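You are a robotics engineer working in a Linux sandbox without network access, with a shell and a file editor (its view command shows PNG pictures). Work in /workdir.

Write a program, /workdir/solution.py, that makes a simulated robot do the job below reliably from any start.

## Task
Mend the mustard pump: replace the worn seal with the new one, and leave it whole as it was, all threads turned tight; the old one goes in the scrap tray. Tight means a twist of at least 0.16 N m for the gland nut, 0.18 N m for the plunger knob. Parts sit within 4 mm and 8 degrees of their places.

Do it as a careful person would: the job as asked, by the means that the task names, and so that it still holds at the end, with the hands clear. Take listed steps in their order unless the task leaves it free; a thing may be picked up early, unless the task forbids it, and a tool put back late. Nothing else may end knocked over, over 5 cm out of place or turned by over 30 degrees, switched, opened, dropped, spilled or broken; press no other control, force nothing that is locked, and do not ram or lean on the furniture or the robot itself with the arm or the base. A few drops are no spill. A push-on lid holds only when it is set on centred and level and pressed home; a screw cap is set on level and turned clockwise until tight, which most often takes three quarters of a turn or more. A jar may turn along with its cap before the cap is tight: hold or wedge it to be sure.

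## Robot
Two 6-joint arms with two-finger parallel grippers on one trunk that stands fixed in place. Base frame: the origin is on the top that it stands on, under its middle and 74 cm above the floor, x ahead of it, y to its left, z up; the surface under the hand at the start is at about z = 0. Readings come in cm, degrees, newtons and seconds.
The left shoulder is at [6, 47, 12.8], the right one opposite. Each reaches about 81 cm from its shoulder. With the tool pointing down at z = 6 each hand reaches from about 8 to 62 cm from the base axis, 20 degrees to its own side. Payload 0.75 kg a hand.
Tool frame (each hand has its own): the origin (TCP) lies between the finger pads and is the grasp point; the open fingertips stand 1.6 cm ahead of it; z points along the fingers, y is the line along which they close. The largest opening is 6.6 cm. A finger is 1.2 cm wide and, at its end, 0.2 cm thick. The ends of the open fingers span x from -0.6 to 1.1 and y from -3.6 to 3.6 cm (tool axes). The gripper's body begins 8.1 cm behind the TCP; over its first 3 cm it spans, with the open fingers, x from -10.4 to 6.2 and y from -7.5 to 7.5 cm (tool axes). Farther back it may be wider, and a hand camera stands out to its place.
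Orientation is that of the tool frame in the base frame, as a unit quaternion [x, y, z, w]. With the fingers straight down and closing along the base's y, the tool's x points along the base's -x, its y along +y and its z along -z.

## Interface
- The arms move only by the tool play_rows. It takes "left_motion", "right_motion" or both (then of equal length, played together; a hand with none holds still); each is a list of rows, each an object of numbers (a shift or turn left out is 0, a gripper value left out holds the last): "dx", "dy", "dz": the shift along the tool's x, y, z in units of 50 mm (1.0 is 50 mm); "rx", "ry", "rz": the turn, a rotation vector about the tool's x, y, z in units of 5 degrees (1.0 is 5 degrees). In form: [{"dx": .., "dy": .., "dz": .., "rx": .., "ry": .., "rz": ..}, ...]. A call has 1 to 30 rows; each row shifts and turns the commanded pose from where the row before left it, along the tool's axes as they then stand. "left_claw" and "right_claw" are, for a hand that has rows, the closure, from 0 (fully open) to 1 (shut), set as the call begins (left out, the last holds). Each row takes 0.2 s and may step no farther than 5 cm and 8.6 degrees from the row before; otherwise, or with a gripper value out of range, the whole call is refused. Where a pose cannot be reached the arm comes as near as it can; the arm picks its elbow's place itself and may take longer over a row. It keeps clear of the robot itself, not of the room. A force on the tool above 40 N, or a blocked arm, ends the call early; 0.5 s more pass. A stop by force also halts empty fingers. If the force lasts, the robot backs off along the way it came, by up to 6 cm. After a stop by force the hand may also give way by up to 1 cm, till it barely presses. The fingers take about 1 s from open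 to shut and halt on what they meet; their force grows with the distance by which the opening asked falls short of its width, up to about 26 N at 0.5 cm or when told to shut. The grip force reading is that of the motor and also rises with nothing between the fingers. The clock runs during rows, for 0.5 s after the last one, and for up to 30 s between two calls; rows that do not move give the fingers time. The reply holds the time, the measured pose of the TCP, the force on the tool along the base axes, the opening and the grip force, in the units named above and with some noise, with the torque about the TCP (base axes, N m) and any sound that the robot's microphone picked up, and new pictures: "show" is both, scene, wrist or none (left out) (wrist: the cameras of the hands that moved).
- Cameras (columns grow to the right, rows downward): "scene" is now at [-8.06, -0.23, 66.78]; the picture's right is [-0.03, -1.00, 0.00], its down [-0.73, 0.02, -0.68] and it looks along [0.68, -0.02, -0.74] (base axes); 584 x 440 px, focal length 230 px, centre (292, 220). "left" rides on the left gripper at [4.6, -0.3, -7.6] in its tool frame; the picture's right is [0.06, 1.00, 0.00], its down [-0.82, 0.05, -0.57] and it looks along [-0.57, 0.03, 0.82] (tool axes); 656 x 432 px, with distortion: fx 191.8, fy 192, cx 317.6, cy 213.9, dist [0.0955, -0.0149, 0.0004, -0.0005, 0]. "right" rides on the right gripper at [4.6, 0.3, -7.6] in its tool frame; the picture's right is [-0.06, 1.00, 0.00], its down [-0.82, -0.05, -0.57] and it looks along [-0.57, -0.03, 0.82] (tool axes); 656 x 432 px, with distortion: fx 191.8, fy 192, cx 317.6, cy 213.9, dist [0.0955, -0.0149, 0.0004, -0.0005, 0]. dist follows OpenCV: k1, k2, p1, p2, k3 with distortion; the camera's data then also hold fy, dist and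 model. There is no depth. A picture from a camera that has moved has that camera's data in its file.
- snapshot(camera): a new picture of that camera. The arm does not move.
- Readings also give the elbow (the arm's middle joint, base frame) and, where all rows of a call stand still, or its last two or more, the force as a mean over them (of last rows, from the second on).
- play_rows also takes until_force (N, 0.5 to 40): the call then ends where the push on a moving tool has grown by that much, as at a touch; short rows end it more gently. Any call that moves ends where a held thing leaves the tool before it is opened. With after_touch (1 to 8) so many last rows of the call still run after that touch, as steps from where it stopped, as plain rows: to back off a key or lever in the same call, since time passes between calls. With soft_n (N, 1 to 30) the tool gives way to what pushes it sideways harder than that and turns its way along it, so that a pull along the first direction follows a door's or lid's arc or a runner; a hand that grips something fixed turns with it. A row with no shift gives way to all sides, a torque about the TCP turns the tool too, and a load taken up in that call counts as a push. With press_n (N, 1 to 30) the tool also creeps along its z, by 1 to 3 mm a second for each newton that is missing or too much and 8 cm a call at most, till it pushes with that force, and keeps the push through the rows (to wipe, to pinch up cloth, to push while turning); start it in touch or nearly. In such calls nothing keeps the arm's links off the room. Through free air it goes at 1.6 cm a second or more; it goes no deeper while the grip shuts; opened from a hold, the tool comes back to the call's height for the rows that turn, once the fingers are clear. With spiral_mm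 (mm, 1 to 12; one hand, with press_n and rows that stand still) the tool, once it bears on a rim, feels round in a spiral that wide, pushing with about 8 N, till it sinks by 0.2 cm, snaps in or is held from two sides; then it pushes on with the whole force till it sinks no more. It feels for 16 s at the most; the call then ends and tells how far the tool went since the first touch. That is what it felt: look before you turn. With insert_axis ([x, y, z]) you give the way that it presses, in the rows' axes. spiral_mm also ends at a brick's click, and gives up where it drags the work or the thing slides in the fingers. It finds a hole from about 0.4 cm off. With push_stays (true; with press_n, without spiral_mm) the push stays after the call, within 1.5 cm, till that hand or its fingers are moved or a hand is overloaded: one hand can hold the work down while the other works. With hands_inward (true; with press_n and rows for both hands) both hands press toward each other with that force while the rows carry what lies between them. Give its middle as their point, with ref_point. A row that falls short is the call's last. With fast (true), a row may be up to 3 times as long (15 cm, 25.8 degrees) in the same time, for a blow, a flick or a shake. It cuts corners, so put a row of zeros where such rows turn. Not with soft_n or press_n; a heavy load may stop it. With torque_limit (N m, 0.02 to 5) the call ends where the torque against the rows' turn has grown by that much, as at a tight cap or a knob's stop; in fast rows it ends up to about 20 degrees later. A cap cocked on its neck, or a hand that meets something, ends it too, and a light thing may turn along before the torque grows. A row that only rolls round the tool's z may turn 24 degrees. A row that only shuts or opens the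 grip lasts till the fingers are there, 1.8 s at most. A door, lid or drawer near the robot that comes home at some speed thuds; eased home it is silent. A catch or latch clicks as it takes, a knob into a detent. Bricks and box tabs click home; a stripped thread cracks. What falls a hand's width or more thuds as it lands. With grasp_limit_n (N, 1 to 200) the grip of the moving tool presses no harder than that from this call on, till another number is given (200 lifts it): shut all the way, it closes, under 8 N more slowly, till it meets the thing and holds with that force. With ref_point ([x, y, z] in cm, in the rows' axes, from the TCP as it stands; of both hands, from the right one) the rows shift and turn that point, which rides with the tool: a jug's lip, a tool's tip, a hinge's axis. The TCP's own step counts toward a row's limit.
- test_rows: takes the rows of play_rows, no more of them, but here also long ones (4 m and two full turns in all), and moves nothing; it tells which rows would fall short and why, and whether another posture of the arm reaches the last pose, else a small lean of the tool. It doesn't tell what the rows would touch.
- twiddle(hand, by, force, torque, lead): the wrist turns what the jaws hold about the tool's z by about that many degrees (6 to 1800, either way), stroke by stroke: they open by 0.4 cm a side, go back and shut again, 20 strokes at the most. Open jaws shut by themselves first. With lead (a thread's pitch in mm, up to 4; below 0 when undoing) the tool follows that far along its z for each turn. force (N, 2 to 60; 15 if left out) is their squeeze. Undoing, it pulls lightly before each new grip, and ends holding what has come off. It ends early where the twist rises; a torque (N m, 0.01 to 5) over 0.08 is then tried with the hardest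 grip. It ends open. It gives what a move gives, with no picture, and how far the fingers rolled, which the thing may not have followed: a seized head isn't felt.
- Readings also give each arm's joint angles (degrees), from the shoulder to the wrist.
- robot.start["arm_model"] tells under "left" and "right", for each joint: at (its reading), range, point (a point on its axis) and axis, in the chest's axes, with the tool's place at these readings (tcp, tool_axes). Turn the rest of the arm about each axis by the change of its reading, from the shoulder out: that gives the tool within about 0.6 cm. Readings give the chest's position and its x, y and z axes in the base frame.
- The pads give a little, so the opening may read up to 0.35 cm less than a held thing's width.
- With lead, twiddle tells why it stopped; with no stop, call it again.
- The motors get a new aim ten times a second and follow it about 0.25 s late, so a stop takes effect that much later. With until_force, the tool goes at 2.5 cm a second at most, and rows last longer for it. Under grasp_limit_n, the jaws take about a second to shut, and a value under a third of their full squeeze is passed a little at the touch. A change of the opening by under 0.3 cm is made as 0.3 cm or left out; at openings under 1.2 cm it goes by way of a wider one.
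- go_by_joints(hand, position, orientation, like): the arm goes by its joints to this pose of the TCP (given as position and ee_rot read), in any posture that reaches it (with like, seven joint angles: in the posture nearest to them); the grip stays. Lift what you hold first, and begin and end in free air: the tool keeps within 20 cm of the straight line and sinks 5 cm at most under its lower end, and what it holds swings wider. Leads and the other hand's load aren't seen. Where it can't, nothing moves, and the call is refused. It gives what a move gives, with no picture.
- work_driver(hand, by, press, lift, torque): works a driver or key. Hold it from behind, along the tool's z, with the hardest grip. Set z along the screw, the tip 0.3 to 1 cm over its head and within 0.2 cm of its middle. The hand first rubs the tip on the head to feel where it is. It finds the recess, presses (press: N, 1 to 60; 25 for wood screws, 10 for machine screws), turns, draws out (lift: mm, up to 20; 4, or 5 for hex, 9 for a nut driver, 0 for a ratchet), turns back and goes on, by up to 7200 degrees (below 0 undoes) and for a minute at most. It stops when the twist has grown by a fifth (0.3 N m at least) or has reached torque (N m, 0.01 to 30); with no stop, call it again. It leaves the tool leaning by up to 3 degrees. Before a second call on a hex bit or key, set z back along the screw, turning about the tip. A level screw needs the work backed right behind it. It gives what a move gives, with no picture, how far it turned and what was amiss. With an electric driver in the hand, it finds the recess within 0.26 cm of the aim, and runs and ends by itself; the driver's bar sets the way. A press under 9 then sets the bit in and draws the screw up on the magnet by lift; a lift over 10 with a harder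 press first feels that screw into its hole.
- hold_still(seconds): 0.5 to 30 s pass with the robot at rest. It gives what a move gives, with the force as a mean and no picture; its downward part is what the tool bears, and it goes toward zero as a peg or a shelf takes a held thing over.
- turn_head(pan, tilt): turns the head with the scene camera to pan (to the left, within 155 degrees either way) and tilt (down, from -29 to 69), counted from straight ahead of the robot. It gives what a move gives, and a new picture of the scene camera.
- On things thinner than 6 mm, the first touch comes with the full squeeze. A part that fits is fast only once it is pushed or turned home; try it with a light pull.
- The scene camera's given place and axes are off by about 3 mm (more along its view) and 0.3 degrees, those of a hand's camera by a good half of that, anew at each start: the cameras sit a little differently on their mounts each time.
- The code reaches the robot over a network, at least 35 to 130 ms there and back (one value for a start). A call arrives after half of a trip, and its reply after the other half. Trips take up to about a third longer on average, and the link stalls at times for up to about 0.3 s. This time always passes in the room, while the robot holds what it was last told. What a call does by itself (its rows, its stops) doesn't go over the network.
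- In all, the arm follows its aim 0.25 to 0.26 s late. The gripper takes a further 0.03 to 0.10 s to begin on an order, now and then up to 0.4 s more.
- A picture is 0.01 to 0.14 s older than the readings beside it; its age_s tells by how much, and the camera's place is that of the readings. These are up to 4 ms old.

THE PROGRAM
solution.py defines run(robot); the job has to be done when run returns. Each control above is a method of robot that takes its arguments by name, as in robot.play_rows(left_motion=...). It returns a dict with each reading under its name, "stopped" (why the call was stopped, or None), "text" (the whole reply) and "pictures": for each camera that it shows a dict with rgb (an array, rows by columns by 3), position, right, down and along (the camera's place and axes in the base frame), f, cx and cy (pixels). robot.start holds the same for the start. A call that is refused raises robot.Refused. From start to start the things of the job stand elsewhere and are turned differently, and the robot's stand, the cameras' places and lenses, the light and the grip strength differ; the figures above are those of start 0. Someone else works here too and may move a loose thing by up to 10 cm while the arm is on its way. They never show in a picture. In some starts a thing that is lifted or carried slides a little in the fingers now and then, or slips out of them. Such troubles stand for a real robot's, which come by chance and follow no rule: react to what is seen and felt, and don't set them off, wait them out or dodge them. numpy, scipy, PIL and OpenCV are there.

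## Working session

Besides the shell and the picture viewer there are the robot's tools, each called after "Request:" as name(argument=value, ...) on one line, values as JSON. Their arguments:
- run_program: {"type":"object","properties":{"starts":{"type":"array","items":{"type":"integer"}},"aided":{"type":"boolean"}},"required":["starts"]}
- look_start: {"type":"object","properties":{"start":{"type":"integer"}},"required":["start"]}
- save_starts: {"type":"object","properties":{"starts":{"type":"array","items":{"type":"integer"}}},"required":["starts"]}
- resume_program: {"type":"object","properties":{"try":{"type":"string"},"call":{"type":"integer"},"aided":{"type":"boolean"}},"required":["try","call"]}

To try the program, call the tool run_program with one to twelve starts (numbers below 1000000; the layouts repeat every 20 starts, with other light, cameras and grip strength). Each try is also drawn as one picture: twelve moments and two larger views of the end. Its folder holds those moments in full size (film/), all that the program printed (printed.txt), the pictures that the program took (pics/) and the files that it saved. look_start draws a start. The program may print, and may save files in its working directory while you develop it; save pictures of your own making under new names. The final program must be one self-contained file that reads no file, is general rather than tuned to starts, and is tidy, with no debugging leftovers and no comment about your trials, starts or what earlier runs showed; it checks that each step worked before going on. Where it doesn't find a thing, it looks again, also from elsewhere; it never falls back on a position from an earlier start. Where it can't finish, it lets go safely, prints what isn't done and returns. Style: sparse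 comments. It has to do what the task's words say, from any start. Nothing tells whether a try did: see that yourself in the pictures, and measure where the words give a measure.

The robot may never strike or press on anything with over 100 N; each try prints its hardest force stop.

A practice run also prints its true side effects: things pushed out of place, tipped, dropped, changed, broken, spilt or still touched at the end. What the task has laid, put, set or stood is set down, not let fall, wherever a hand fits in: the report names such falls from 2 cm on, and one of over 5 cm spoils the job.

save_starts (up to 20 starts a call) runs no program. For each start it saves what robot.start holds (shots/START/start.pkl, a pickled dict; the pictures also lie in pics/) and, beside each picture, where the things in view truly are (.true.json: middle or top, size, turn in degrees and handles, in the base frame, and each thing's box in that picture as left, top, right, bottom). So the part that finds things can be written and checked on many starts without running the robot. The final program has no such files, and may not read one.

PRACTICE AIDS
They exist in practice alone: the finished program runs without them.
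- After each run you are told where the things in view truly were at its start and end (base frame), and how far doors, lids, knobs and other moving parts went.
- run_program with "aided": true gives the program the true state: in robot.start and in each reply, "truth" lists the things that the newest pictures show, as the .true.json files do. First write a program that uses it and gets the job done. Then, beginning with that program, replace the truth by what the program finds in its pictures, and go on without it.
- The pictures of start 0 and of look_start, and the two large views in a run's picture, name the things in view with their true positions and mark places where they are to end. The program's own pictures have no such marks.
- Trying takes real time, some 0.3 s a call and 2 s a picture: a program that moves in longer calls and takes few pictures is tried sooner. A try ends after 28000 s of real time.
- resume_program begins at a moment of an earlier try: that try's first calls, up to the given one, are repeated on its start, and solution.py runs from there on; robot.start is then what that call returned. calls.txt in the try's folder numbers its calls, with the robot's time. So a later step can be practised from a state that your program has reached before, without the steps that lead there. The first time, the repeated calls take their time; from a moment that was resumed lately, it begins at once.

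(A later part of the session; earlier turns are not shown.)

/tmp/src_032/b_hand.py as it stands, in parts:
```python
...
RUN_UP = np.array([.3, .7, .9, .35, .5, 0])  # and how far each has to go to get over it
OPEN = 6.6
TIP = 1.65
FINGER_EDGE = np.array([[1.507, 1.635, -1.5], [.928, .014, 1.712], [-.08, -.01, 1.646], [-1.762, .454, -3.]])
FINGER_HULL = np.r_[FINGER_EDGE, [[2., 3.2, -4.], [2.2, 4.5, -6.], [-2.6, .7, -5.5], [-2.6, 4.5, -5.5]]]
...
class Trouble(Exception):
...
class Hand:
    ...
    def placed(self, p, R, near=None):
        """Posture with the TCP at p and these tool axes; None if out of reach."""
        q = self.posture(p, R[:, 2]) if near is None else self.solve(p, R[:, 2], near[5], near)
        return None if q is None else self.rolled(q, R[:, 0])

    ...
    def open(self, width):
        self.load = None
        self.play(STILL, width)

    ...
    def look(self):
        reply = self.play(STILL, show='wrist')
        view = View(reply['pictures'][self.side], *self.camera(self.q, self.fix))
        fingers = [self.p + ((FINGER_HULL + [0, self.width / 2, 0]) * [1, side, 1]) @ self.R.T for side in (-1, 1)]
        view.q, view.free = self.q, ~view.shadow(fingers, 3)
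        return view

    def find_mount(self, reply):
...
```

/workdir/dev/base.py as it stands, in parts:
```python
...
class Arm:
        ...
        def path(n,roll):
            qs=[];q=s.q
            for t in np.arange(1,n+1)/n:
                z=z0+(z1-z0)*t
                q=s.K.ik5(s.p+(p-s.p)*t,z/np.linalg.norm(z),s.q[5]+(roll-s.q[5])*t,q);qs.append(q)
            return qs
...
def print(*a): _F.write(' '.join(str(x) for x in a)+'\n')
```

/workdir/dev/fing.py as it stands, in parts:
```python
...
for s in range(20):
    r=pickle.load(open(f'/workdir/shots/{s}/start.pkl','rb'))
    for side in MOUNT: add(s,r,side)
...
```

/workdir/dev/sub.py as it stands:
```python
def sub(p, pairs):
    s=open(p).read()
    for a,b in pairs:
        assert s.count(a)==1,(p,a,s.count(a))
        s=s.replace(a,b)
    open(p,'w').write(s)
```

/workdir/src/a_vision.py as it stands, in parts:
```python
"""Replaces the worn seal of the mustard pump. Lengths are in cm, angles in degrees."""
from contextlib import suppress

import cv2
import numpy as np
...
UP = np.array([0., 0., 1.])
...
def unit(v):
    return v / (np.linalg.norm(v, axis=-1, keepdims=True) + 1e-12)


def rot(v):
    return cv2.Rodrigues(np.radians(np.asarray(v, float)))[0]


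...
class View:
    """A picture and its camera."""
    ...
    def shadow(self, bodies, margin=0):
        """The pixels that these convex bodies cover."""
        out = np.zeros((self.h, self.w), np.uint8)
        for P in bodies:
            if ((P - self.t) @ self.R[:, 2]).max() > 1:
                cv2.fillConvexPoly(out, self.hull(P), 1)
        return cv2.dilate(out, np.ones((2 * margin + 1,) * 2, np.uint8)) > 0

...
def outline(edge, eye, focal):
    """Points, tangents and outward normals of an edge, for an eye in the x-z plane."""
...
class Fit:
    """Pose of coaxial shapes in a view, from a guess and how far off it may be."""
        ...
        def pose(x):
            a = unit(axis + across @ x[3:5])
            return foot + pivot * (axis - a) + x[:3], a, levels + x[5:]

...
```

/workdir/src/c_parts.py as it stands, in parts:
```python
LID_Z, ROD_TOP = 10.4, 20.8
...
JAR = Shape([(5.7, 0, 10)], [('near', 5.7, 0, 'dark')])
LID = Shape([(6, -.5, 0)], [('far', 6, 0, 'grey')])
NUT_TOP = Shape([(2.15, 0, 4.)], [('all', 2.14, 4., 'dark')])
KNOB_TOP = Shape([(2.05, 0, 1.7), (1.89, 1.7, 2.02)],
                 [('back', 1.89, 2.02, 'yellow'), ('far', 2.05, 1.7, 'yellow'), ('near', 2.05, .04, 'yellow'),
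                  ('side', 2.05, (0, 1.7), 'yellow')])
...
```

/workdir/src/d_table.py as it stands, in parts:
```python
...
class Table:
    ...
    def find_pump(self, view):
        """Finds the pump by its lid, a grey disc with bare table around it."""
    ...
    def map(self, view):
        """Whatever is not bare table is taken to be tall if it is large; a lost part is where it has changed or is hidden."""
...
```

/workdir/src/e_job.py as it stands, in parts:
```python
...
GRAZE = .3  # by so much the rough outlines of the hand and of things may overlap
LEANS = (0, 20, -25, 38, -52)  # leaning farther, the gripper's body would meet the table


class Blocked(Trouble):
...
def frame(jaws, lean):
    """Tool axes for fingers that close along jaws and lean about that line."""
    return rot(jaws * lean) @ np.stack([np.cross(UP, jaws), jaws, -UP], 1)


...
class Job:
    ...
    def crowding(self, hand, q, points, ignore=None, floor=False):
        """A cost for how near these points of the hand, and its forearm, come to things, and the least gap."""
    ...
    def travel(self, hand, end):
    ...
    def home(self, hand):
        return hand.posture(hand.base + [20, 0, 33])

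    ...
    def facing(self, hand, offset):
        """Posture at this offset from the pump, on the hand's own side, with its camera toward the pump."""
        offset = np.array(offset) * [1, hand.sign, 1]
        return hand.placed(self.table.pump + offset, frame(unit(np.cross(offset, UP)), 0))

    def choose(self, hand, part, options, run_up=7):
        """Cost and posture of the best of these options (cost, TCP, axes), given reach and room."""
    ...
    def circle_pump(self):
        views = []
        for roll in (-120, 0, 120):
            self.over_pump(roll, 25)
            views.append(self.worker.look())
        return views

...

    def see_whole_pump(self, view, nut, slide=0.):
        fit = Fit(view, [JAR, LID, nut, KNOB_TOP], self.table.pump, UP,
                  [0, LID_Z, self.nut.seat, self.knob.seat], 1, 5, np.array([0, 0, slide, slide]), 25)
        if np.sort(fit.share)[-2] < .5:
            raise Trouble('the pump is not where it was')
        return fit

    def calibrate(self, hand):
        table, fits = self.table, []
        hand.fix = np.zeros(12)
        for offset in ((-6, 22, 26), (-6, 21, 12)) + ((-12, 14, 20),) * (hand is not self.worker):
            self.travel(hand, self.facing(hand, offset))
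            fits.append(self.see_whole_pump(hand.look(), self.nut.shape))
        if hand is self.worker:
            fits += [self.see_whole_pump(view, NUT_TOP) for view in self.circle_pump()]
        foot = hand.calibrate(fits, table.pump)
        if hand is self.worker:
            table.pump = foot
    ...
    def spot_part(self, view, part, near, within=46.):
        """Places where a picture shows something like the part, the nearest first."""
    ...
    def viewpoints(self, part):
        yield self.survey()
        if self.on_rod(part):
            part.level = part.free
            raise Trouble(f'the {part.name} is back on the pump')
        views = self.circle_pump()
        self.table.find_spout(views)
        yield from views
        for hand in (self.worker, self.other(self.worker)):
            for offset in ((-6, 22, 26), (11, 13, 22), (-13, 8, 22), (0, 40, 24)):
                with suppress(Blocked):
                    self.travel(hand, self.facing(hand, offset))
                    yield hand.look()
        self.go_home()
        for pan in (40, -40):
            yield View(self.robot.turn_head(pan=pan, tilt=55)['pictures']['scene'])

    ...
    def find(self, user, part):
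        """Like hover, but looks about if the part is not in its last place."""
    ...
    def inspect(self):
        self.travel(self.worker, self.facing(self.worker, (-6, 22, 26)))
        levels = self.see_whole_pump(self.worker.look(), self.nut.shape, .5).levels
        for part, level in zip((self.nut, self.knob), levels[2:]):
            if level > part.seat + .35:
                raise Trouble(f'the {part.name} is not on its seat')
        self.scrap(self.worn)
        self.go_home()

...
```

```bash
cd /workdir && cat dev/mk.sh dev/dbg.py dev/trace.py dev/y1.py dev/y6.py dev/sum.sh dev/sub.py; cat /tmp/job0.py /tmp/h1.py /tmp/h2.py /tmp/v5.py; ls; ls runs 2>/dev/null | tail -20
```

```text
#!/bin/bash
cd /workdir; cat src/[a-z]_*.py dev/dbg.py "$@" > solution.py
import pickle as _pk, time as _time
np.set_printoptions(precision=2, suppress=True, linewidth=170)
_F = open('dbg.txt', 'w', buffering=1)
LOG = []
VIEWS = []
def dbg(*a): _F.write(' '.join(str(x) for x in a) + '\n')
_STD = ('time_s', 'left_', 'right_', 'chest', 'head', 'left joints', 'right joints', 'stops so far')
def extra(r): return ' | '.join(l for l in r['text'].split('\n') if not l.startswith(_STD))
class Spy:
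    def __init__(s, robot): s.r = robot; s.start = robot.start; s.Refused = robot.Refused; LOG.append(robot.start)
    def __getattr__(s, k):
        f = getattr(s.r, k)
        def g(**kw):
            r = f(**kw); LOG.append(r)
            e = extra(r)
            if r['stopped'] or (e and k != 'snapshot' and not kw.get('show')): dbg('   !', len(LOG) - 1, k, r['stopped'], e[:300])
            return r
        return g
def truth(name):
    for r in LOG[::-1]:
        for t in r.get('truth', []):
            if 'centre' in t and name in t['name']: return t
def say(H, text='', *names):
    r = H.reply
    dbg(len(LOG) - 1, H.side[0], 't', r['time_s'], text, 'p', H.p, 'tilt', np.degrees(H.R[:2, 2]), 'roll %.0f' % H.q[5], 'w', H.width, r[H.side + "_grasp_force"], 'F', r[H.side + '_force'], 'Tz', r[H.side + '_torque'][2])
    for t in r.get('truth', []):
        if 'centre' in t and any(n in t['name'] for n in names): dbg('        ', t['name'], t['centre'], 'yaw', t['yaw'], 'tilt', t['tilt'], t['foot_top_z'])
def draw(view, fits, box=None, s=3):
    im = cv2.resize(view.rgb.astype(np.uint8)[..., ::-1], None, fx=s, fy=s, interpolation=cv2.INTER_CUBIC)
    cs, _ = cv2.findContours(cv2.resize(view.free.astype(np.uint8), None, fx=s, fy=s, interpolation=0), cv2.RETR_LIST, cv2.CHAIN_APPROX_NONE); cv2.drawContours(im, cs, -1, (255, 0, 255), 1)
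    for f in fits:
        if f is None or not hasattr(f, 'uv'): continue
        for (u, v), ok in zip(f.uv, f.good): cv2.circle(im, (int((u + .5) * s), int((v + .5) * s)), 1, (0, 255, 0) if ok else (0, 0, 255), -1)
    if box: im = im[int(box[1] * s):int(box[3] * s), int(box[0] * s):int(box[2] * s)]
    return im
def tile(ims, cols, out='/tmp/m.png'):
    h = max(i.shape[0] for i in ims); w = max(i.shape[1] for i in ims)
    ims = [cv2.copyMakeBorder(i, 0, h - i.shape[0], 0, w - i.shape[1], 0) for i in ims]
    while len(ims) % cols: ims.append(ims[0] * 0)
    cv2.imwrite(out, np.vstack([np.hstack(ims[i:i + cols]) for i in range(0, len(ims), cols)]))
_look = Hand.look
def _look2(s):
    v = _look(s); v.n = len(LOG) - 1
    VIEWS.append(dict(n=v.n, side=s.side, R=v.R, t=v.t, p=s.p, tR=s.R, q=s.q, w=s.width)); return v
Hand.look = _look2
def dump(**kw): _pk.dump(dict(log=LOG, views=VIEWS, **kw), open('log.pkl', 'wb'))
def _short(a):
    if isinstance(a, Part): return a.name
    if isinstance(a, Hand): return a.side
    if isinstance(a, View): return 'view%s' % getattr(a, 'n', '')
    if isinstance(a, Fit): return 'Fit(%s tilt %s lv %s share %s)' % (a.foot, np.degrees(a.axis[:2]), a.levels, a.share)
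    if isinstance(a, list) and len(a) > 5: return '[%d]' % len(a)
    if isinstance(a, (tuple, list)): return '(' + ', '.join(_short(x) for x in a) + ')'
    if isinstance(a, dict): return 'reply'
    if isinstance(a, Shape): return 'shape'
    if isinstance(a, float): return '%.2f' % a
    return str(a)
_depth = [0]
JOB = []
def _tr(name):
    t = truth(name.split()[0] if name != 'plunger knob' else 'knob') if name != 'spring' else truth('spring')
    return '' if not t else ' T%s/%s/%s' % (t['centre'], t['tilt'], t['yaw'])
def trace(cls, name, enter=False, hand=True):
    f = getattr(cls, name)
    def g(s, *a, **k):
        if enter: dbg(' ' * _depth[0] + '> %s %s' % (name, _short(a)))
        _depth[0] += 1
        try: r = f(s, *a, **k)
        except Trouble as e:
            _depth[0] -= 1; dbg(' ' * _depth[0] + '!! %s: %s' % (name, e)); raise
        _depth[0] -= 1
        if not enter:
            H = s if isinstance(s, Hand) else (s.active or s.hands[0]) if isinstance(s, Job) else None
            parts = [x for x in a if isinstance(x, Part)] or ([H.load] if H and H.load else [])
            ex = ''
            for p in parts:
                ex += ' s%.2f' % getattr(p, 'score', 0) * (name == 'examine') + ' [%s]' % ('held %s %s' % (p.held[0], '%.0f' % p.slant(p.held[1])) if H and H.load is p else 'lv %.2f' % p.level if p.level is not None else 'at %s %s' % (p.centre, p.axis)) + _tr(p.name)
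            if H and hand: ex += ' p %s r %.0f w %s Fz %s Tz %s' % (H.p, H.q[5], H.width, H.reply[H.side + '_force'][2], H.reply[H.side + '_torque'][2])
            dbg(' ' * _depth[0] + '%d t%.0f %s%s -> %s%s' % (len(LOG) - 1, LOG[-1]['time_s'], name, _short([x for x in a if not isinstance(x, (Part, Hand))]), _short(r) if r is not None else '', ex))
        return r
    setattr(cls, name, g)
for _n in ('survey', 'calibrate', 'pick', 'find', 'set_down', 'fetch', 'take_off', 'remove', 'scrap', 'put_on', 'install', 'screw_on', 'recover', 'inspect'): trace(Job, _n, True)
for _n in ('see_whole_pump', 'see_pump', 'see_load', 'examine', 'stance', 'hover', 'tighten', 'on_rod', 'spot_part'): trace(Job, _n, hand=False)
for _n in ('stroke', 'close_on'): trace(Job, _n)
trace(Hand, 'open')
_cal = Hand.calibrate
def _cal2(s, fits, foot):
    try: r = _cal(s, fits, foot); return r
    finally: dbg('  cal', s.side, s.fix, 'misfit %.3f' % s.misfit, [f.share for f in fits])
Hand.calibrate = _cal2
_move = Hand.move
def _move2(s, p, *a, **k):
    _move(s, p, *a, **k)
    if k.get('touching'): dbg(' ' * _depth[0] + '%d touch to %s err %s Fz %s' % (len(LOG) - 1, p, s.p - p, s.reply[s.side + '_force'][2]))
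Hand.move = _move2
def state(job):
    out = dict(table=job.table, worker=job.worker and job.worker.side, active=job.active and job.active.side, n=len(LOG) - 1,
               parts=[{k: v for k, v in p.__dict__.items() if k in ('level', 'centre', 'axis', 'held')} for p in job.parts],
               hands=[{k: (v.name if k == 'load' and v else v) for k, v in h.__dict__.items() if k not in ('robot', 'reply')} for h in job.hands])
    out['table'] = {k: (v.__dict__ if isinstance(v, Plate) else v) for k, v in job.table.__dict__.items() if k not in ('first', 'parts')}
    return out
def checkpoint(job, name): _pk.dump(state(job), open('cp_%s.pkl' % name.replace(' ', '_'), 'wb')); dbg('== checkpoint', name, 'call', len(LOG) - 1)
def restore(robot, path):
    d = _pk.load(open(path, 'rb'))
    class Rb: start = _pk.load(open('/workdir/shots/0/start.pkl', 'rb'))
    job = Job(Rb); job.robot = robot; T = d['table']
    if 'tray_axes' in T: T['tray'] = dict(middle=T['tray'], axes=T.pop('tray_axes'))
    for k, v in T.items():
        if isinstance(v, dict): getattr(job.table, k).__dict__.update(v)
        else: setattr(job.table, k, v)
    for p, s in zip(job.parts, d['parts']): p.__dict__.update({k: s[k] for k in ('level', 'centre', 'axis', 'held')})
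    for h, s in zip(job.hands, d['hands']):
        h.__dict__.update(s); h.along = s.get('along', -UP); h.robot = robot; h.take(robot.start)
        h.load = next((p for p in job.parts if p.name == s['load']), None)
    job.worker, job.active = (next((h for h in job.hands if h.side == d[k]), None) for k in ('worker', 'active'))
    import os
    first = os.path.dirname(path) + '/first.pkl'
    if os.path.exists(first): job.table.first = View(_pk.load(open(first, 'rb')))
    return job
_survey = Job.survey
def _survey2(s):
    v = _survey(s)
    if s.table.first is v: _pk.dump(LOG[-1]['pictures']['scene'], open('first.pkl', 'wb'))
    v.n = len(LOG) - 1
    return v
Job.survey = _survey2
trace(Hand, 'feel')
RESUME = None
_run = run
def run(robot):
    import traceback
    robot = Spy(robot); job = restore(robot, RESUME[0]) if RESUME else Job(robot)
    steps = job.steps()
    try:
        for i, st in enumerate(steps):
            if RESUME and i < RESUME[1]: continue
            checkpoint(job, '%d' % i); dbg('==== ', st[0])
            if not job.attempt(*st[1:]):
                job.attempt(job.recover); job.attempt(job.go_home); print('NOT DONE', st[0]); break
            if i == 0: dbg('pump', job.table.pump, job.table.spout, 'seal', job.seal.centre, 'worker', job.worker.side)
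        else: print('DONE')
        print('calls', len(LOG), 'time', LOG[-1]['time_s'])
    except Exception: print(traceback.format_exc())
    finally: dump()
CP, SEED, N = '/workdir/runs/031_start11/cp_6.pkl', 1, 12
def run(robot):
    global TRIES
    import traceback
    TRIES = 3
    robot = Spy(robot); job = restore(robot, CP); H = job.worker
    rng = np.random.default_rng(SEED); lost = []
    order = [job.spring, job.bush, job.nut, job.knob, job.seal, job.spring]
    def drop(part):
        job.fetch(H, part, upright=False)
        for _ in range(20):
            r, th = rng.choice([1, 2, 3, 4.5, 6, 7.5]), rng.uniform(0, 360)
            q = H.posture(job.table.pump + r * heading(th) + 24.6 * UP, roll=rng.uniform(-150, 150))
            if q is not None: break
        job.travel(H, q); H.open(part.width + 1.6); part.centre = None
        H.play([STILL[0]] * 10)
        dbg('DROP', part.name, r, '%.0f' % th, 'pump', job.table.pump)
    try:
        job.survey()
        for i in range(N):
            part = order[i % len(order)]
            if part in lost: continue
            dbg('==== trial', i, part.name)
            if not job.attempt(drop, part): lost.append(part); print('NO FETCH', i, part.name); continue
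            job.recover(); dbg('LANDED', _tr(part.name)); t0 = LOG[-1]['time_s']; where = _tr(part.name)
            ok = job.attempt(job.remove, part)
            print('trial', i, part.name, where, 'OK' if ok else 'FAILED', '%.0f s' % (LOG[-1]['time_s'] - t0), _tr(part.name))
            if not ok: lost.append(part); job.attempt(job.recover)
            checkpoint(job, 't%d' % i)
    except Exception: print(traceback.format_exc())
    finally: dump()
#!/bin/bash
# short digest of a run
for d in "$@"; do echo "######## $d"; cat runs/$d/printed.txt | cut -c1-200; grep -E "^====|!!|   ! |feel|tighten|worker|cal " runs/$d/dbg.txt | grep -v "^ *!! \(install\|remove\|scrap\|take_off\|fetch\|pick\|set_down\)" | cut -c1-170; done
def sub(p, pairs):
    s=open(p).read()
    for a,b in pairs:
        assert s.count(a)==1,(p,a,s.count(a))
        s=s.replace(a,b)
    open(p,'w').write(s)
import sys; sys.path.insert(0,'/workdir/dev')
from off import *
_src=open('/workdir/dev/trace.py').read()
exec(_src[_src.index('def state'):_src.index('_survey = ')])
_pk=pickle
class Rb: start=pickle.load(open('/workdir/shots/0/start.pkl','rb'))
exec(open('/tmp/job0.py').read())
ims=[]
for s in (44,53,57,45):
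    r=Run('034_start%d'%s)
    class Rb2: start=r.log[0]
    job=Job(Rb2); T=job.table
    v=View(pickle.load(open(f'/workdir/runs/034_start{s}/first.pkl','rb')))
    T.find_pump(v); T.tray.find(v); T.board.find(v); T.map(v)
    job.seal.centre=job.spot_part(v,job.seal,T.pump)[0]
    im=v.rgb.astype(np.uint8)[...,::-1].copy()
    for u,w in v.project(GROUND[abs(T.tall)<.6]).astype(int): cv2.circle(im,(u,w),0,(0,0,255),-1)
    ims.append(label(im,s))
    for h in job.hands:
        for off in ((-6,22,26),(-6,21,12),(-12,14,20)):
            q=job.facing(h,off)
            if q is None: print(s,h.side,off,None); continue
            pts=h.outline(6.6); p,R=h.pose(q); P=p+pts@R.T
            print(s,h.side,off,p,'cost %.1f gap %.1f'%job.crowding(h,q,pts),'tall %.1f'%beside(sample(T.tall,P),P[:,2]-27).min(),'pump r %.1f'%np.linalg.norm((P-T.pump)[:,:2],axis=1).min())
    del r
tile(ims,2)
exec(open('/tmp/job0.py').read())
ims=[]
for s,ns in ((45,(5,7)),(53,(5,7)),(57,(6,8))):
    r=Run('034_start%d'%s)
    class Rb2: start=r.log[0]
    job=Job(Rb2); T=job.table
    v=View(pickle.load(open(f'/workdir/runs/034_start{s}/first.pkl','rb')))
    T.find_pump(v)
    for n in ns:
        v=r.view(n)
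        f=Fit(v,[JAR,LID,job.nut.shape,KNOB_TOP],T.pump,UP,[0,LID_Z,11.5,19.3],1,5,0,25)
        f0=Fit(v,[JAR,LID,job.nut.shape,KNOB_TOP],T.pump,UP,[0,LID_Z,11.5,19.3],1e-4,1e-4,0,0)
        print(s,n,f.foot,np.degrees(f.axis[:2]),f.share)
        im=draw(v,[f],None,2)
        for u,w in f0.uv: cv2.circle(im,(int(2*u+1),int(2*w+1)),1,(255,255,0),-1)
        ims.append(label(im[360:864,380:900],'%d %d'%(s,n)))
    del r
tile(ims,3)
import sys; sys.path.insert(0,'/workdir/dev')
from off import *
# v5.py scale box run:n run:n ...
S=float(sys.argv[1]); x0,y0,x1,y1=map(int,sys.argv[2].split(',')); cols=int(sys.argv[3])
ims=[]; runs={}
for a in sys.argv[4:]:
    rn,ns=a.split(':')
    if rn not in runs: runs={rn:Run(rn)}
    for n in ns.split(','):
        v=runs[rn].view(int(n)); ims.append(label(cv2.resize(v.rgb.astype(np.uint8)[y0:y1,x0:x1,::-1],None,fx=S,fy=S,interpolation=cv2.INTER_CUBIC),rn+' '+n))
tile(ims,cols)
__pycache__
dev
pics
runs
shots
solution.py
src
start0
026_start22
027_start22
028_start0
028_start3
029_start3
030_start3
031_start0
031_start11
031_start5
031_start6
032_start11
033_start11
034_start41
034_start44
034_start45
034_start50
034_start53
034_start55
034_start57
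034_start59
```

```bash
cd /workdir && cp -r src /tmp/src_034 && cat dev/off.py && du -sh runs && df -h /workdir | tail -1 && for s in 44 53 57 45; do echo "## $s"; head -40 runs/034_start$s/dbg.txt | cut -c1-220; done
```

```text
# offline use: from off import *
import os, sys, pickle, glob
os.chdir('/tmp')
for _f in sorted(glob.glob('/workdir/src/[a-z]_*.py')) + ['/workdir/dev/dbg.py']: exec(compile(open(_f).read(), _f, 'exec'))
class Run:
    def __init__(s, name):
        d = pickle.load(open(glob.glob(f'/workdir/runs/{name}*/log.pkl')[0], 'rb')); s.d = d; s.log = d['log']; s.meta = {m['n']: m for m in d['views']}
    def view(s, n):
        m = s.meta[n]; v = View(s.log[n]['pictures'][m['side']], m['R'], m['t']); v.q = m['q']; v.p, v.tR, v.width, v.n = m['p'], m['tR'], m['w'], n
        v.free = ~v.shadow([m["p"] + ((FINGER_HULL + [0, m["w"] / 2, 0]) * [1, side, 1]) @ m["tR"].T for side in (-1, 1)], 3)
        return v
    def truth(s, n, name):
        for r in s.log[n::-1]:
            for t in r.get('truth', []):
                if 'centre' in t and name in t['name']: return t
def label(im, t):
    im = im.copy(); cv2.putText(im, str(t), (3, 16), 0, 0.55, (0, 0, 0), 3); cv2.putText(im, str(t), (3, 16), 0, 0.55, (0, 255, 0), 1); return im
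2.6G	runs
/dev/vda        252G  4.3G   77G   6% /
## 44
== checkpoint 0 call 0
====  finding the pump and the tray
> survey ()
3 t10 spot_part(view3, [29.17  2.04 -0.  ]) -> ([ 17.74 -14.97   0.5 ]) [at None [0. 0. 1.]] T[17.8, -15.2, 0.5]/0/-150.0
> calibrate (right)
 5 t15 see_whole_pump(view5, shape) -> Fit([28.47  2.64  0.09] tilt [ 1.66 -0.31] lv [-0.  10.4 11.5 19.3] share [0.94 0.71 0.93 1.  ])
!! calibrate: the right hand has no free way
> recover ()
 > survey ()
> survey ()
11 t26 spot_part(view11, [29.15  2.06 -0.  ]) -> ([ 17.71 -14.99   0.5 ]) [at [ 17.74 -14.97   0.5 ] [0. 0. 1.]] T[17.8, -15.2, 0.5]/0/-150.0
> calibrate (right)
 13 t31 see_whole_pump(view13, shape) -> Fit([28.46  2.61  0.12] tilt [ 1.62 -0.32] lv [-0.  10.4 11.5 19.3] share [0.94 0.83 0.95 1.  ])
!! calibrate: the right hand has no free way
> recover ()
 > survey ()
> survey ()
19 t41 spot_part(view19, [29.16  2.05 -0.  ]) -> ([ 17.73 -15.     0.5 ]) [at [ 17.71 -14.99   0.5 ] [0. 0. 1.]] T[17.8, -15.2, 0.5]/0/-150.0
> calibrate (right)
 21 t46 see_whole_pump(view21, shape) -> Fit([28.42  2.59  0.05] tilt [ 1.72 -0.14] lv [-0.  10.4 11.5 19.3] share [0.94 0.79 0.9  1.  ])
!! calibrate: the right hand has no free way
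> recover ()
 > survey ()
> survey ()
27 t57 spot_part(view27, [29.17  2.05 -0.  ]) -> ([ 17.7  -15.01   0.5 ]) [at [ 17.73 -15.     0.5 ] [0. 0. 1.]] T[17.8, -15.2, 0.5]/0/-150.0
> calibrate (right)
 29 t62 see_whole_pump(view29, shape) -> Fit([28.45  2.58  0.07] tilt [ 1.71 -0.19] lv [-0.  10.4 11.5 19.3] share [0.94 0.83 0.98 1.  ])
!! calibrate: the right hand has no free way
> recover ()
 > survey ()
> survey ()
35 t72 spot_part(view35, [29.17  2.05 -0.  ]) -> ([ 17.73 -14.95   0.5 ]) [at [ 17.7  -15.01   0.5 ] [0. 0. 1.]] T[17.8, -15.2, 0.5]/0/-150.0
> calibrate (right)
 37 t77 see_whole_pump(view37, shape) -> Fit([28.44  2.57  0.08] tilt [ 1.63 -0.21] lv [-0.  10.4 11.5 19.3] share [0.94 0.83 0.93 1.  ])
!! calibrate: the right hand has no free way
> recover ()
 > survey ()
> survey ()
43 t88 spot_part(view43, [29.17  2.06 -0.  ]) -> ([ 17.73 -14.95   0.5 ]) [at [ 17.73 -14.95   0.5 ] [0. 0. 1.]] T[17.8, -15.2, 0.5]/0/-150.0
> calibrate (right)
## 53
== checkpoint 0 call 0
====  finding the pump and the tray
> survey ()
3 t6 spot_part(view3, [25.11 -7.52  0.  ]) -> ([  6.93 -23.55   0.5 ]) [at None [0. 0. 1.]] T[6.2, -23.8, 0.5]/0/-179.0
> calibrate (left)
 5 t10 see_whole_pump(view5, shape) -> Fit([23.94 -9.01  0.76] tilt [2.89 2.34] lv [-0.  10.4 11.5 19.3] share [1.   0.88 0.89 0.69])
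 7 t13 see_whole_pump(view7, shape) -> Fit([25.35 -8.16  0.9 ] tilt [2.32 3.57] lv [-0.  10.4 11.5 19.3] share [1.   0.44 0.7  0.  ])
!! calibrate: the left hand has no free way
> recover ()
 > survey ()
> survey ()
14 t25 spot_part(view14, [25.15 -7.51  0.  ]) -> ([  6.93 -23.54   0.5 ]) [at [  6.93 -23.55   0.5 ] [0. 0. 1.]] T[6.2, -23.8, 0.5]/0/-179.0
> calibrate (left)
 16 t30 see_whole_pump(view16, shape) -> Fit([23.93 -9.04  0.8 ] tilt [2.88 2.38] lv [-0.  10.4 11.5 19.3] share [1.   0.88 0.93 0.72])
 18 t33 see_whole_pump(view18, shape) -> Fit([25.24 -8.16  0.86] tilt [2.64 3.42] lv [-0.  10.4 11.5 19.3] share [1.   0.38 0.7  0.  ])
!! calibrate: the left hand has no free way
> recover ()
 > survey ()
> survey ()
25 t46 spot_part(view25, [25.14 -7.52  0.  ]) -> ([  6.94 -23.55   0.5 ]) [at [  6.93 -23.54   0.5 ] [0. 0. 1.]] T[6.2, -23.8, 0.5]/0/-179.0
> calibrate (left)
 27 t50 see_whole_pump(view27, shape) -> Fit([23.95 -9.06  0.74] tilt [2.91 2.21] lv [-0.  10.4 11.5 19.3] share [1.   0.88 0.86 0.78])
 29 t53 see_whole_pump(view29, shape) -> Fit([25.25 -8.11  0.89] tilt [2.59 3.38] lv [-0.  10.4 11.5 19.3] share [1.   0.31 0.76 0.  ])
!! calibrate: the left hand has no free way
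> recover ()
 > survey ()
> survey ()
36 t66 spot_part(view36, [25.13 -7.51  0.  ]) -> ([  6.94 -23.54   0.5 ]) [at [  6.94 -23.55   0.5 ] [0. 0. 1.]] T[6.2, -23.8, 0.5]/0/-179.0
> calibrate (left)
 38 t70 see_whole_pump(view38, shape) -> Fit([23.91 -9.06  0.85] tilt [2.9  2.38] lv [-0.  10.4 11.5 19.3] share [1.   0.88 0.98 0.69])
 !! see_whole_pump: the pump is not where it was
!! calibrate: the pump is not where it was
> recover ()
 > survey ()
> survey ()
47 t85 spot_part(view47, [25.12 -7.53  0.  ]) -> ([  6.94 -23.55   0.5 ]) [at [  6.94 -23.54   0.5 ] [0. 0. 1.]] T[6.2, -23.8, 0.5]/0/-179.0
> calibrate (left)
 49 t90 see_whole_pump(view49, shape) -> Fit([23.87 -9.05  0.77] tilt [3.02 2.29] lv [-0.  10.4 11.5 19.3] share [0.95 0.92 0.93 0.78])
 51 t92 see_whole_pump(view51, shape) -> Fit([25.24 -8.13  0.87] tilt [2.64 3.4 ] lv [-0.  10.4 11.5 19.3] share [1.   0.38 0.78 0.  ])
!! calibrate: the left hand has no free way
## 57
== checkpoint 0 call 0
====  finding the pump and the tray
> survey ()
4 t8 spot_part(view4, [19.21 -2.95  0.  ]) -> ([  7.94 -29.04   0.5 ]) [at None [0. 0. 1.]] T[8.1, -29.2, 0.5]/0/-45.0
> calibrate (left)
 6 t12 see_whole_pump(view6, shape) -> Fit([18.17 -3.46 -0.29] tilt [-0.01 -0.93] lv [-0.  10.4 11.5 19.3] share [0.94 0.83 0.93 0.88])
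 8 t15 see_whole_pump(view8, shape) -> Fit([18.18 -3.4   0.  ] tilt [-0.03  0.55] lv [-0.  10.4 11.5 19.3] share [1.   0.72 0.97 0.  ])
!! calibrate: the left hand has no free way
> recover ()
 > survey ()
> survey ()
15 t28 spot_part(view15, [19.21 -2.92  0.  ]) -> ([  7.92 -29.03   0.5 ]) [at [  7.94 -29.04   0.5 ] [0. 0. 1.]] T[8.1, -29.2, 0.5]/0/-45.0
> calibrate (left)
 17 t33 see_whole_pump(view17, shape) -> Fit([18.17 -3.48 -0.38] tilt [ 0.01 -1.19] lv [-0.  10.4 11.5 19.3] share [0.94 0.67 0.93 0.97])
 19 t36 see_whole_pump(view19, shape) -> Fit([18.18 -3.43  0.01] tilt [-0.05  0.61] lv [-0.  10.4 11.5 19.3] share [1.   0.73 1.   0.  ])
!! calibrate: the left hand has no free way
> recover ()
 > survey ()
> survey ()
26 t49 spot_part(view26, [19.22 -2.95  0.  ]) -> ([  7.94 -29.05   0.5 ]) [at [  7.92 -29.03   0.5 ] [0. 0. 1.]] T[8.1, -29.2, 0.5]/0/-45.0
> calibrate (left)
 28 t53 see_whole_pump(view28, shape) -> Fit([18.14 -3.46 -0.38] tilt [ 0.14 -1.28] lv [-0.  10.4 11.5 19.3] share [1.   0.67 0.95 0.97])
 30 t56 see_whole_pump(view30, shape) -> Fit([18.15 -3.42  0.02] tilt [-0.06  0.54] lv [-0.  10.4 11.5 19.3] share [1.  0.7 1.  0. ])
!! calibrate: the left hand has no free way
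> recover ()
 > survey ()
> survey ()
37 t69 spot_part(view37, [19.22 -2.94  0.  ]) -> ([  7.94 -29.03   0.5 ]) [at [  7.94 -29.05   0.5 ] [0. 0. 1.]] T[8.1, -29.2, 0.5]/0/-45.0
> calibrate (left)
 39 t74 see_whole_pump(view39, shape) -> Fit([18.18 -3.51 -0.4 ] tilt [ 0.1  -1.46] lv [-0.  10.4 11.5 19.3] share [0.94 0.54 0.95 1.  ])
 41 t77 see_whole_pump(view41, shape) -> Fit([18.19 -3.39 -0.01] tilt [0.01 0.51] lv [-0.  10.4 11.5 19.3] share [1.   0.63 0.96 0.  ])
!! calibrate: the left hand has no free way
> recover ()
 > survey ()
> survey ()
48 t89 spot_part(view48, [19.21 -2.93  0.  ]) -> ([  7.94 -29.03   0.5 ]) [at [  7.94 -29.03   0.5 ] [0. 0. 1.]] T[8.1, -29.2, 0.5]/0/-45.0
> calibrate (left)
 50 t94 see_whole_pump(view50, shape) -> Fit([18.17 -3.52 -0.36] tilt [ 0.08 -1.19] lv [-0.  10.4 11.5 19.3] share [0.94 0.71 0.93 0.97])
 52 t97 see_whole_pump(view52, shape) -> Fit([18.15 -3.4  -0.01] tilt [-0.03  0.57] lv [-0.  10.4 11.5 19.3] share [1.  0.7 1.  0. ])
!! calibrate: the left hand has no free way
## 45
== checkpoint 0 call 0
====  finding the pump and the tray
> survey ()
3 t6 spot_part(view3, [30.18 -7.99  0.  ]) -> ([ 21.59 -27.66   0.5 ]) [at None [0. 0. 1.]] T[20.4, -27.4, 1.3]/0/-35.0
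> calibrate (left)
 5 t11 see_whole_pump(view5, shape) -> Fit([30.31 -5.1  -2.35] tilt [-0.34 -6.45] lv [-0.  10.4 11.5 19.3] share [0.94 0.21 0.95 1.  ])
 !! see_whole_pump: the pump is not where it was
!! calibrate: the pump is not where it was
> recover ()
 > survey ()
> survey ()
14 t26 spot_part(view14, [30.18 -7.98  0.  ]) -> ([ 21.61 -27.66   0.5 ]) [at [ 21.59 -27.66   0.5 ] [0. 0. 1.]] T[20.4, -27.4, 1.3]/0/-35.0
> calibrate (left)
 16 t31 see_whole_pump(view16, shape) -> Fit([30.36 -5.05 -2.31] tilt [-0.37 -6.4 ] lv [-0.  10.4 11.5 19.3] share [1.   0.29 0.93 1.  ])
 !! see_whole_pump: the pump is not where it was
!! calibrate: the pump is not where it was
> recover ()
 > survey ()
> survey ()
25 t46 spot_part(view25, [30.18 -7.98  0.  ]) -> ([ 21.61 -27.66   0.5 ]) [at [ 21.61 -27.66   0.5 ] [0. 0. 1.]] T[20.4, -27.4, 1.3]/0/-35.0
> calibrate (left)
 27 t50 see_whole_pump(view27, shape) -> Fit([30.3  -5.01 -2.36] tilt [-0.38 -6.32] lv [-0.  10.4 11.5 19.3] share [1.   0.29 0.93 1.  ])
 !! see_whole_pump: the pump is not where it was
!! calibrate: the pump is not where it was
> recover ()
 > survey ()
> survey ()
36 t65 spot_part(view36, [30.18 -7.98  0.  ]) -> ([ 21.61 -27.66   0.5 ]) [at [ 21.61 -27.66   0.5 ] [0. 0. 1.]] T[20.4, -27.4, 1.3]/0/-35.0
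> calibrate (left)
 38 t70 see_whole_pump(view38, shape) -> Fit([30.29 -5.03 -2.33] tilt [-0.37 -6.09] lv [-0.  10.4 11.5 19.3] share [0.94 0.25 0.98 1.  ])
 !! see_whole_pump: the pump is not where it was
!! calibrate: the pump is not where it was
> recover ()
 > survey ()
> survey ()
47 t85 spot_part(view47, [30.18 -7.98  0.  ]) -> ([ 21.61 -27.66   0.5 ]) [at [ 21.61 -27.66   0.5 ] [0. 0. 1.]] T[20.4, -27.4, 1.3]/0/-35.0
> calibrate (left)
 49 t90 see_whole_pump(view49, shape) -> Fit([30.32 -5.03 -2.4 ] tilt [-0.33 -6.54] lv [-0.  10.4 11.5 19.3] share [1.   0.04 0.91 1.  ])
 51 t93 see_whole_pump(view51, shape) -> Fit([29.71 -6.11 -1.82] tilt [-0.66 -4.26] lv [-0.  10.4 11.5 19.3] share [0.96 0.37 0.85 0.  ])
 53 t96 see_whole_pump(view53, shape) -> Fit([30.75 -5.68 -1.24] tilt [-0.97 -5.22] lv [-0.  10.4 11.5 19.3] share [1.   0.56 0.96 0.89])
```

```bash
cd /workdir && python - <<'E'
import sys; sys.path.insert(0,'dev')
from sub import sub
sub('src/e_job.py',[
("""LEANS = (0, 20, -25, 38, -52)  # leaning farther, the gripper's body would meet the table
""","""LEANS = (0, 20, -25, 38, -52)  # leaning farther, the gripper's body would meet the table
SIDE_VIEWS = ((-6, 22, 26), (-6, 20, 15), (-12, 14, 20), (3, 19, 22), (-7, 17, 23))  # from the pump's foot
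"""),
('''        """Posture at this offset from the pump, on the hand's own side, with its camera toward the pump."""
        offset = np.array(offset) * [1, hand.sign, 1]
        return hand.placed(self.table.pump + offset, frame(unit(np.cross(offset, UP)), 0))
''','''        """Posture at about this offset from the pump, on the hand's own side, with its camera toward the pump."""
        options = []
        for turn in range(-45, 46, 15):
            out = rot(turn * UP) @ np.multiply(offset, [1, hand.sign, 1])
            options.append((abs(turn) / 10, self.table.pump + out, frame(unit(np.cross(out, UP)), 0)))
        return self.choose(hand, self.knob, options, 1)[1]

    def side_views(self, hand, offsets=SIDE_VIEWS):
        for offset in offsets:
            with suppress(Blocked):
                self.travel(hand, self.facing(hand, offset))
                yield hand.look()
'''),
('''    def see_whole_pump(self, view, nut, slide=0.):
        fit = Fit(view, [JAR, LID, nut, KNOB_TOP], self.table.pump, UP,
                  [0, LID_Z, self.nut.seat, self.knob.seat], 1, 5, np.array([0, 0, slide, slide]), 25)
        if np.sort(fit.share)[-2] < .5:
            raise Trouble('the pump is not where it was')
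        return fit

    def calibrate(self, hand):
        table, fits = self.table, []
        hand.fix = np.zeros(12)
        for offset in ((-6, 22, 26), (-6, 21, 12)) + ((-12, 14, 20),) * (hand is not self.worker):
            self.travel(hand, self.facing(hand, offset))
            fits.append(self.see_whole_pump(hand.look(), self.nut.shape))
        if hand is self.worker:
            fits += [self.see_whole_pump(view, NUT_TOP) for view in self.circle_pump()]
        foot = hand.calibrate(fits, table.pump)
''','''    def see_whole_pump(self, views, nut, slide=0.):
        """Fits of the assembled pump in those of these views that show it well."""
        for view in views:
            for search in (20, 36):
                fit = Fit(view, [JAR, LID, nut, KNOB_TOP], self.table.pump, UP,
                          [0, LID_Z, self.nut.seat, self.knob.seat], 1.5, 5, np.array([0, 0, slide, slide]), search)
                if (fit.share > .6).sum() > 1:
                    yield fit
                    break

    def calibrate(self, hand):
        table, fits = self.table, []
        hand.fix = np.zeros(12)
        for fit in islice(self.see_whole_pump(self.side_views(hand), self.nut.shape), 2 if hand is self.worker else 3):
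            fits.append(fit)
            hand.calibrate(fits, table.pump)
        if hand is self.worker:
            fits += self.see_whole_pump(self.circle_pump(), NUT_TOP)
        if len(fits) < (4 if hand is self.worker else 2):
            raise Trouble(f'the {hand.side} hand does not see the pump')
        foot = hand.calibrate(fits, table.pump)
'''),
('''            for offset in ((-6, 22, 26), (11, 13, 22), (-13, 8, 22), (0, 40, 24)):
                with suppress(Blocked):
                    self.travel(hand, self.facing(hand, offset))
                    yield hand.look()
''','''            yield from self.side_views(hand, ((-6, 22, 26), (11, 13, 22), (-13, 8, 22), (0, 40, 24)))
'''),
('''        self.travel(self.worker, self.facing(self.worker, (-6, 22, 26)))
        levels = self.see_whole_pump(self.worker.look(), self.nut.shape, .5).levels
        for part, level in zip((self.nut, self.knob), levels[2:]):
''','''        fit = next(self.see_whole_pump(self.side_views(self.worker), self.nut.shape, .5), None)
        if fit is None:
            raise Trouble('the pump is not to be seen')
        for part, level in zip((self.nut, self.knob), fit.levels[2:]):
'''),
])
sub('src/a_vision.py',[("from contextlib import suppress\n","from contextlib import suppress\nfrom itertools import islice\n")])
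sub('src/b_hand.py',[("""        view.q, view.free = self.q, ~view.shadow(fingers, 3)
""","""        view.q, view.free = self.q, ~view.shadow(fingers, 3)
        view.free[RAIL:] = False
"""),("OPEN = 6.6\n","OPEN = 6.6\nRAIL = 385  # from this row down a hand's picture shows the gripper\n")])
sub('dev/off.py',[("        return v\n","        v.free[RAIL:] = False\n        return v\n")])
E
cat > /tmp/h3.py <<'E'
exec(open('/tmp/job0.py').read())
import glob
for s in range(20):
    class Rb2: start=pickle.load(open(f'/workdir/shots/{s}/start.pkl','rb'))
    job=Job(Rb2); T=job.table
    v=View(Rb2.start['pictures']['scene'])
    ok=T.find_pump(v); T.tray.find(v); T.board.find(v); T.map(v)
    job.seal.centre=next(iter(job.spot_part(v,job.seal,T.pump)),None)
    out=[]
    for h in job.hands:
        h.q=job.home(h); h.p,h.R=h.pose(h.q)
        for off in SIDE_VIEWS:
            q=job.facing(h,off)
            if q is None: out.append('  --None--'); continue
            p,R=h.pose(q); d=p-T.pump; o=np.multiply(off,[1,h.sign,1])
            turn=np.degrees(np.arctan2(o[0]*d[1]-o[1]*d[0],o[:2]@d[:2]))
            out.append('%3.0f/%4.0f/%3.1f'%(turn,q[5],job.crowding(h,q,h.outline(6.6))[1]))
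        out.append('|')
    print(s,T.pump[:2].round(0),*out)
E
python /tmp/h3.py; python /tmp/v5.py 1 0,0,656,432 2 034_start45:5,53 034_start53:5,7
```

```text
0 [30. -3.]  -0/ -18/16.2  -0/ -15/7.7  -0/  22/6.5  -0/ -50/10.9   0/  -5/11.0 |  -0/ -24/12.9  -0/ -20/7.7   0/  19/9.0  -0/ -56/9.9  -0/ -10/11.0 |
1 [30. -3.]  -0/ -17/16.2  -0/ -14/7.7  -0/  23/6.4  -0/ -50/10.9  -0/  -4/11.0 |  -0/ -23/12.8  -0/ -19/7.7   0/  20/9.0  -0/ -56/10.9  -0/  -9/11.0 |
2 [30.  2.]   0/ -23/13.5   0/ -19/7.7  -0/  19/9.0   0/ -55/10.9   0/  -9/11.0 |  -0/ -18/16.2  -0/ -15/7.7   0/  22/6.7  -0/ -51/10.9  -0/  -5/11.0 |
3 [24. -8.]   0/  -4/10.3   0/  -2/7.1 -15/  11/3.8   0/ -39/10.9  -0/   7/5.5 |  -0/ -19/6.9  -0/ -15/4.9   0/  28/8.6   0/ -55/7.9  -0/  -3/7.7 |
4 [29.  2.]   0/ -22/13.4   0/ -19/7.7  -0/  20/9.0   0/ -55/10.9   0/  -8/11.0 |  -0/ -17/1.6 -15/  10/4.3   0/  23/6.7 -30/  -7/1.8  -0/  -5/2.9 |
5 [29. -8.]   0/ -12/13.9   0/ -10/7.7  -0/  25/3.8   0/ -45/10.9   0/  -1/10.3 |  -0/ -29/5.5  -0/ -25/3.0   0/  17/8.6 -30/ -16/4.4  -0/ -13/4.9 |
6 [24.  2.]   0/ -13/10.8   0/  -9/7.7  -0/  29/6.3   0/ -48/10.9  -0/   0/11.0 |  -0/ -10/12.2  -0/  -7/7.7   0/  30/3.1  -0/ -45/9.8   0/   3/9.1 |
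7 [29.  2.]   0/ -21/13.0   0/ -18/7.7  -0/  21/9.0   0/ -54/10.9   0/  -8/11.0 |  -0/ -17/15.9  -0/ -14/7.7   0/  23/6.9  -0/ -50/10.9  -0/  -4/11.0 |
8 [29. -3.]   0/ -17/16.2   0/ -13/7.7  -0/  23/6.2   0/ -49/10.9   0/  -4/11.0 |  -0/ -23/12.8  -0/ -20/7.7   0/  20/9.0  -0/ -56/6.9  -0/  -9/11.0 |
9 [30. -8.]   0/ -13/14.2   0/ -10/7.7  -0/  25/4.0   0/ -46/10.9   0/  -2/10.5 |  -0/ -30/9.9  -0/ -26/7.7   0/  16/9.0  -0/ -62/10.9  -0/ -14/11.0 |
10 [30. -3.]   0/ -17/16.2   0/ -14/7.7  -0/  23/6.3   0/ -50/10.9   0/  -4/11.0 |  -0/ -24/11.3  -0/ -20/7.7   0/  19/9.0  -0/ -56/2.5  -0/ -10/11.0 |
11 [30. -3.]   0/ -17/16.2   0/ -14/7.7  -0/  23/6.4   0/ -50/10.9   0/  -5/11.0 |  -0/ -23/12.9  -0/ -20/7.7   0/  19/9.0  -0/ -56/5.5  -0/  -9/11.0 |
12 [24. -3.]   0/  -9/13.6   0/  -6/7.7  -0/  30/2.4   0/ -44/10.9  -0/   3/8.3 |  -0/ -14/10.0  -0/ -11/7.7   0/  29/6.5  -0/ -50/8.2  -0/  -1/11.0 |
13 [24. -8.]   0/  -5/10.4   0/  -3/7.3 -15/  11/4.3   0/ -40/10.9  -0/   6/5.9 |  -0/ -20/7.1  -0/ -16/5.5   0/  27/9.0  -0/ -55/3.6  -0/  -4/7.9 |
14 [29.  7.]   0/ -29/10.3   0/ -24/7.7  -0/  17/9.0   0/ -60/10.9   0/ -13/11.0 |  -0/ -13/14.6  -0/ -10/7.7   0/  25/4.2  -0/ -46/10.9  -0/  -1/10.7 |
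15 [30.  7.]   0/ -30/10.4   0/ -25/7.7  -0/  16/9.0   0/ -61/10.9   0/ -14/11.0 |  -0/ -15/14.6  -0/ -12/7.7   0/  24/4.3  -0/ -47/7.7  -0/  -3/10.8 |
16 [24.  2.]   0/ -13/10.4   0/  -9/7.7   0/  29/6.1   0/ -48/10.9  -0/   1/11.0 |  -0/  -9/13.4  -0/  -6/7.7   0/  31/2.9  -0/ -44/10.9   0/   3/8.9 |
17 [19. -3.]  -0/   0/11.4  -0/   3/7.7 -15/  16/3.5   0/ -37/10.9  -0/  11/5.3 |  -0/  -4/8.4  -0/  -1/7.7   0/  38/4.4  -0/ -42/8.2   0/   9/10.3 |
18 [24. -8.]  -0/  -5/10.4   0/  -3/7.3 -15/  10/4.3  -0/ -40/10.9  -0/   6/6.1 |  -0/ -21/7.1  -0/ -16/5.7   0/  26/9.0  -0/ -56/8.9  -0/  -5/7.8 |
19 [24.  2.]   0/ -13/10.9   0/ -10/7.7  -0/  29/5.9   0/ -49/10.9  -0/   0/11.0 |  -0/  -9/13.8  -0/  -6/7.7   0/  30/3.3  -0/ -44/10.9   0/   3/9.2 |
```

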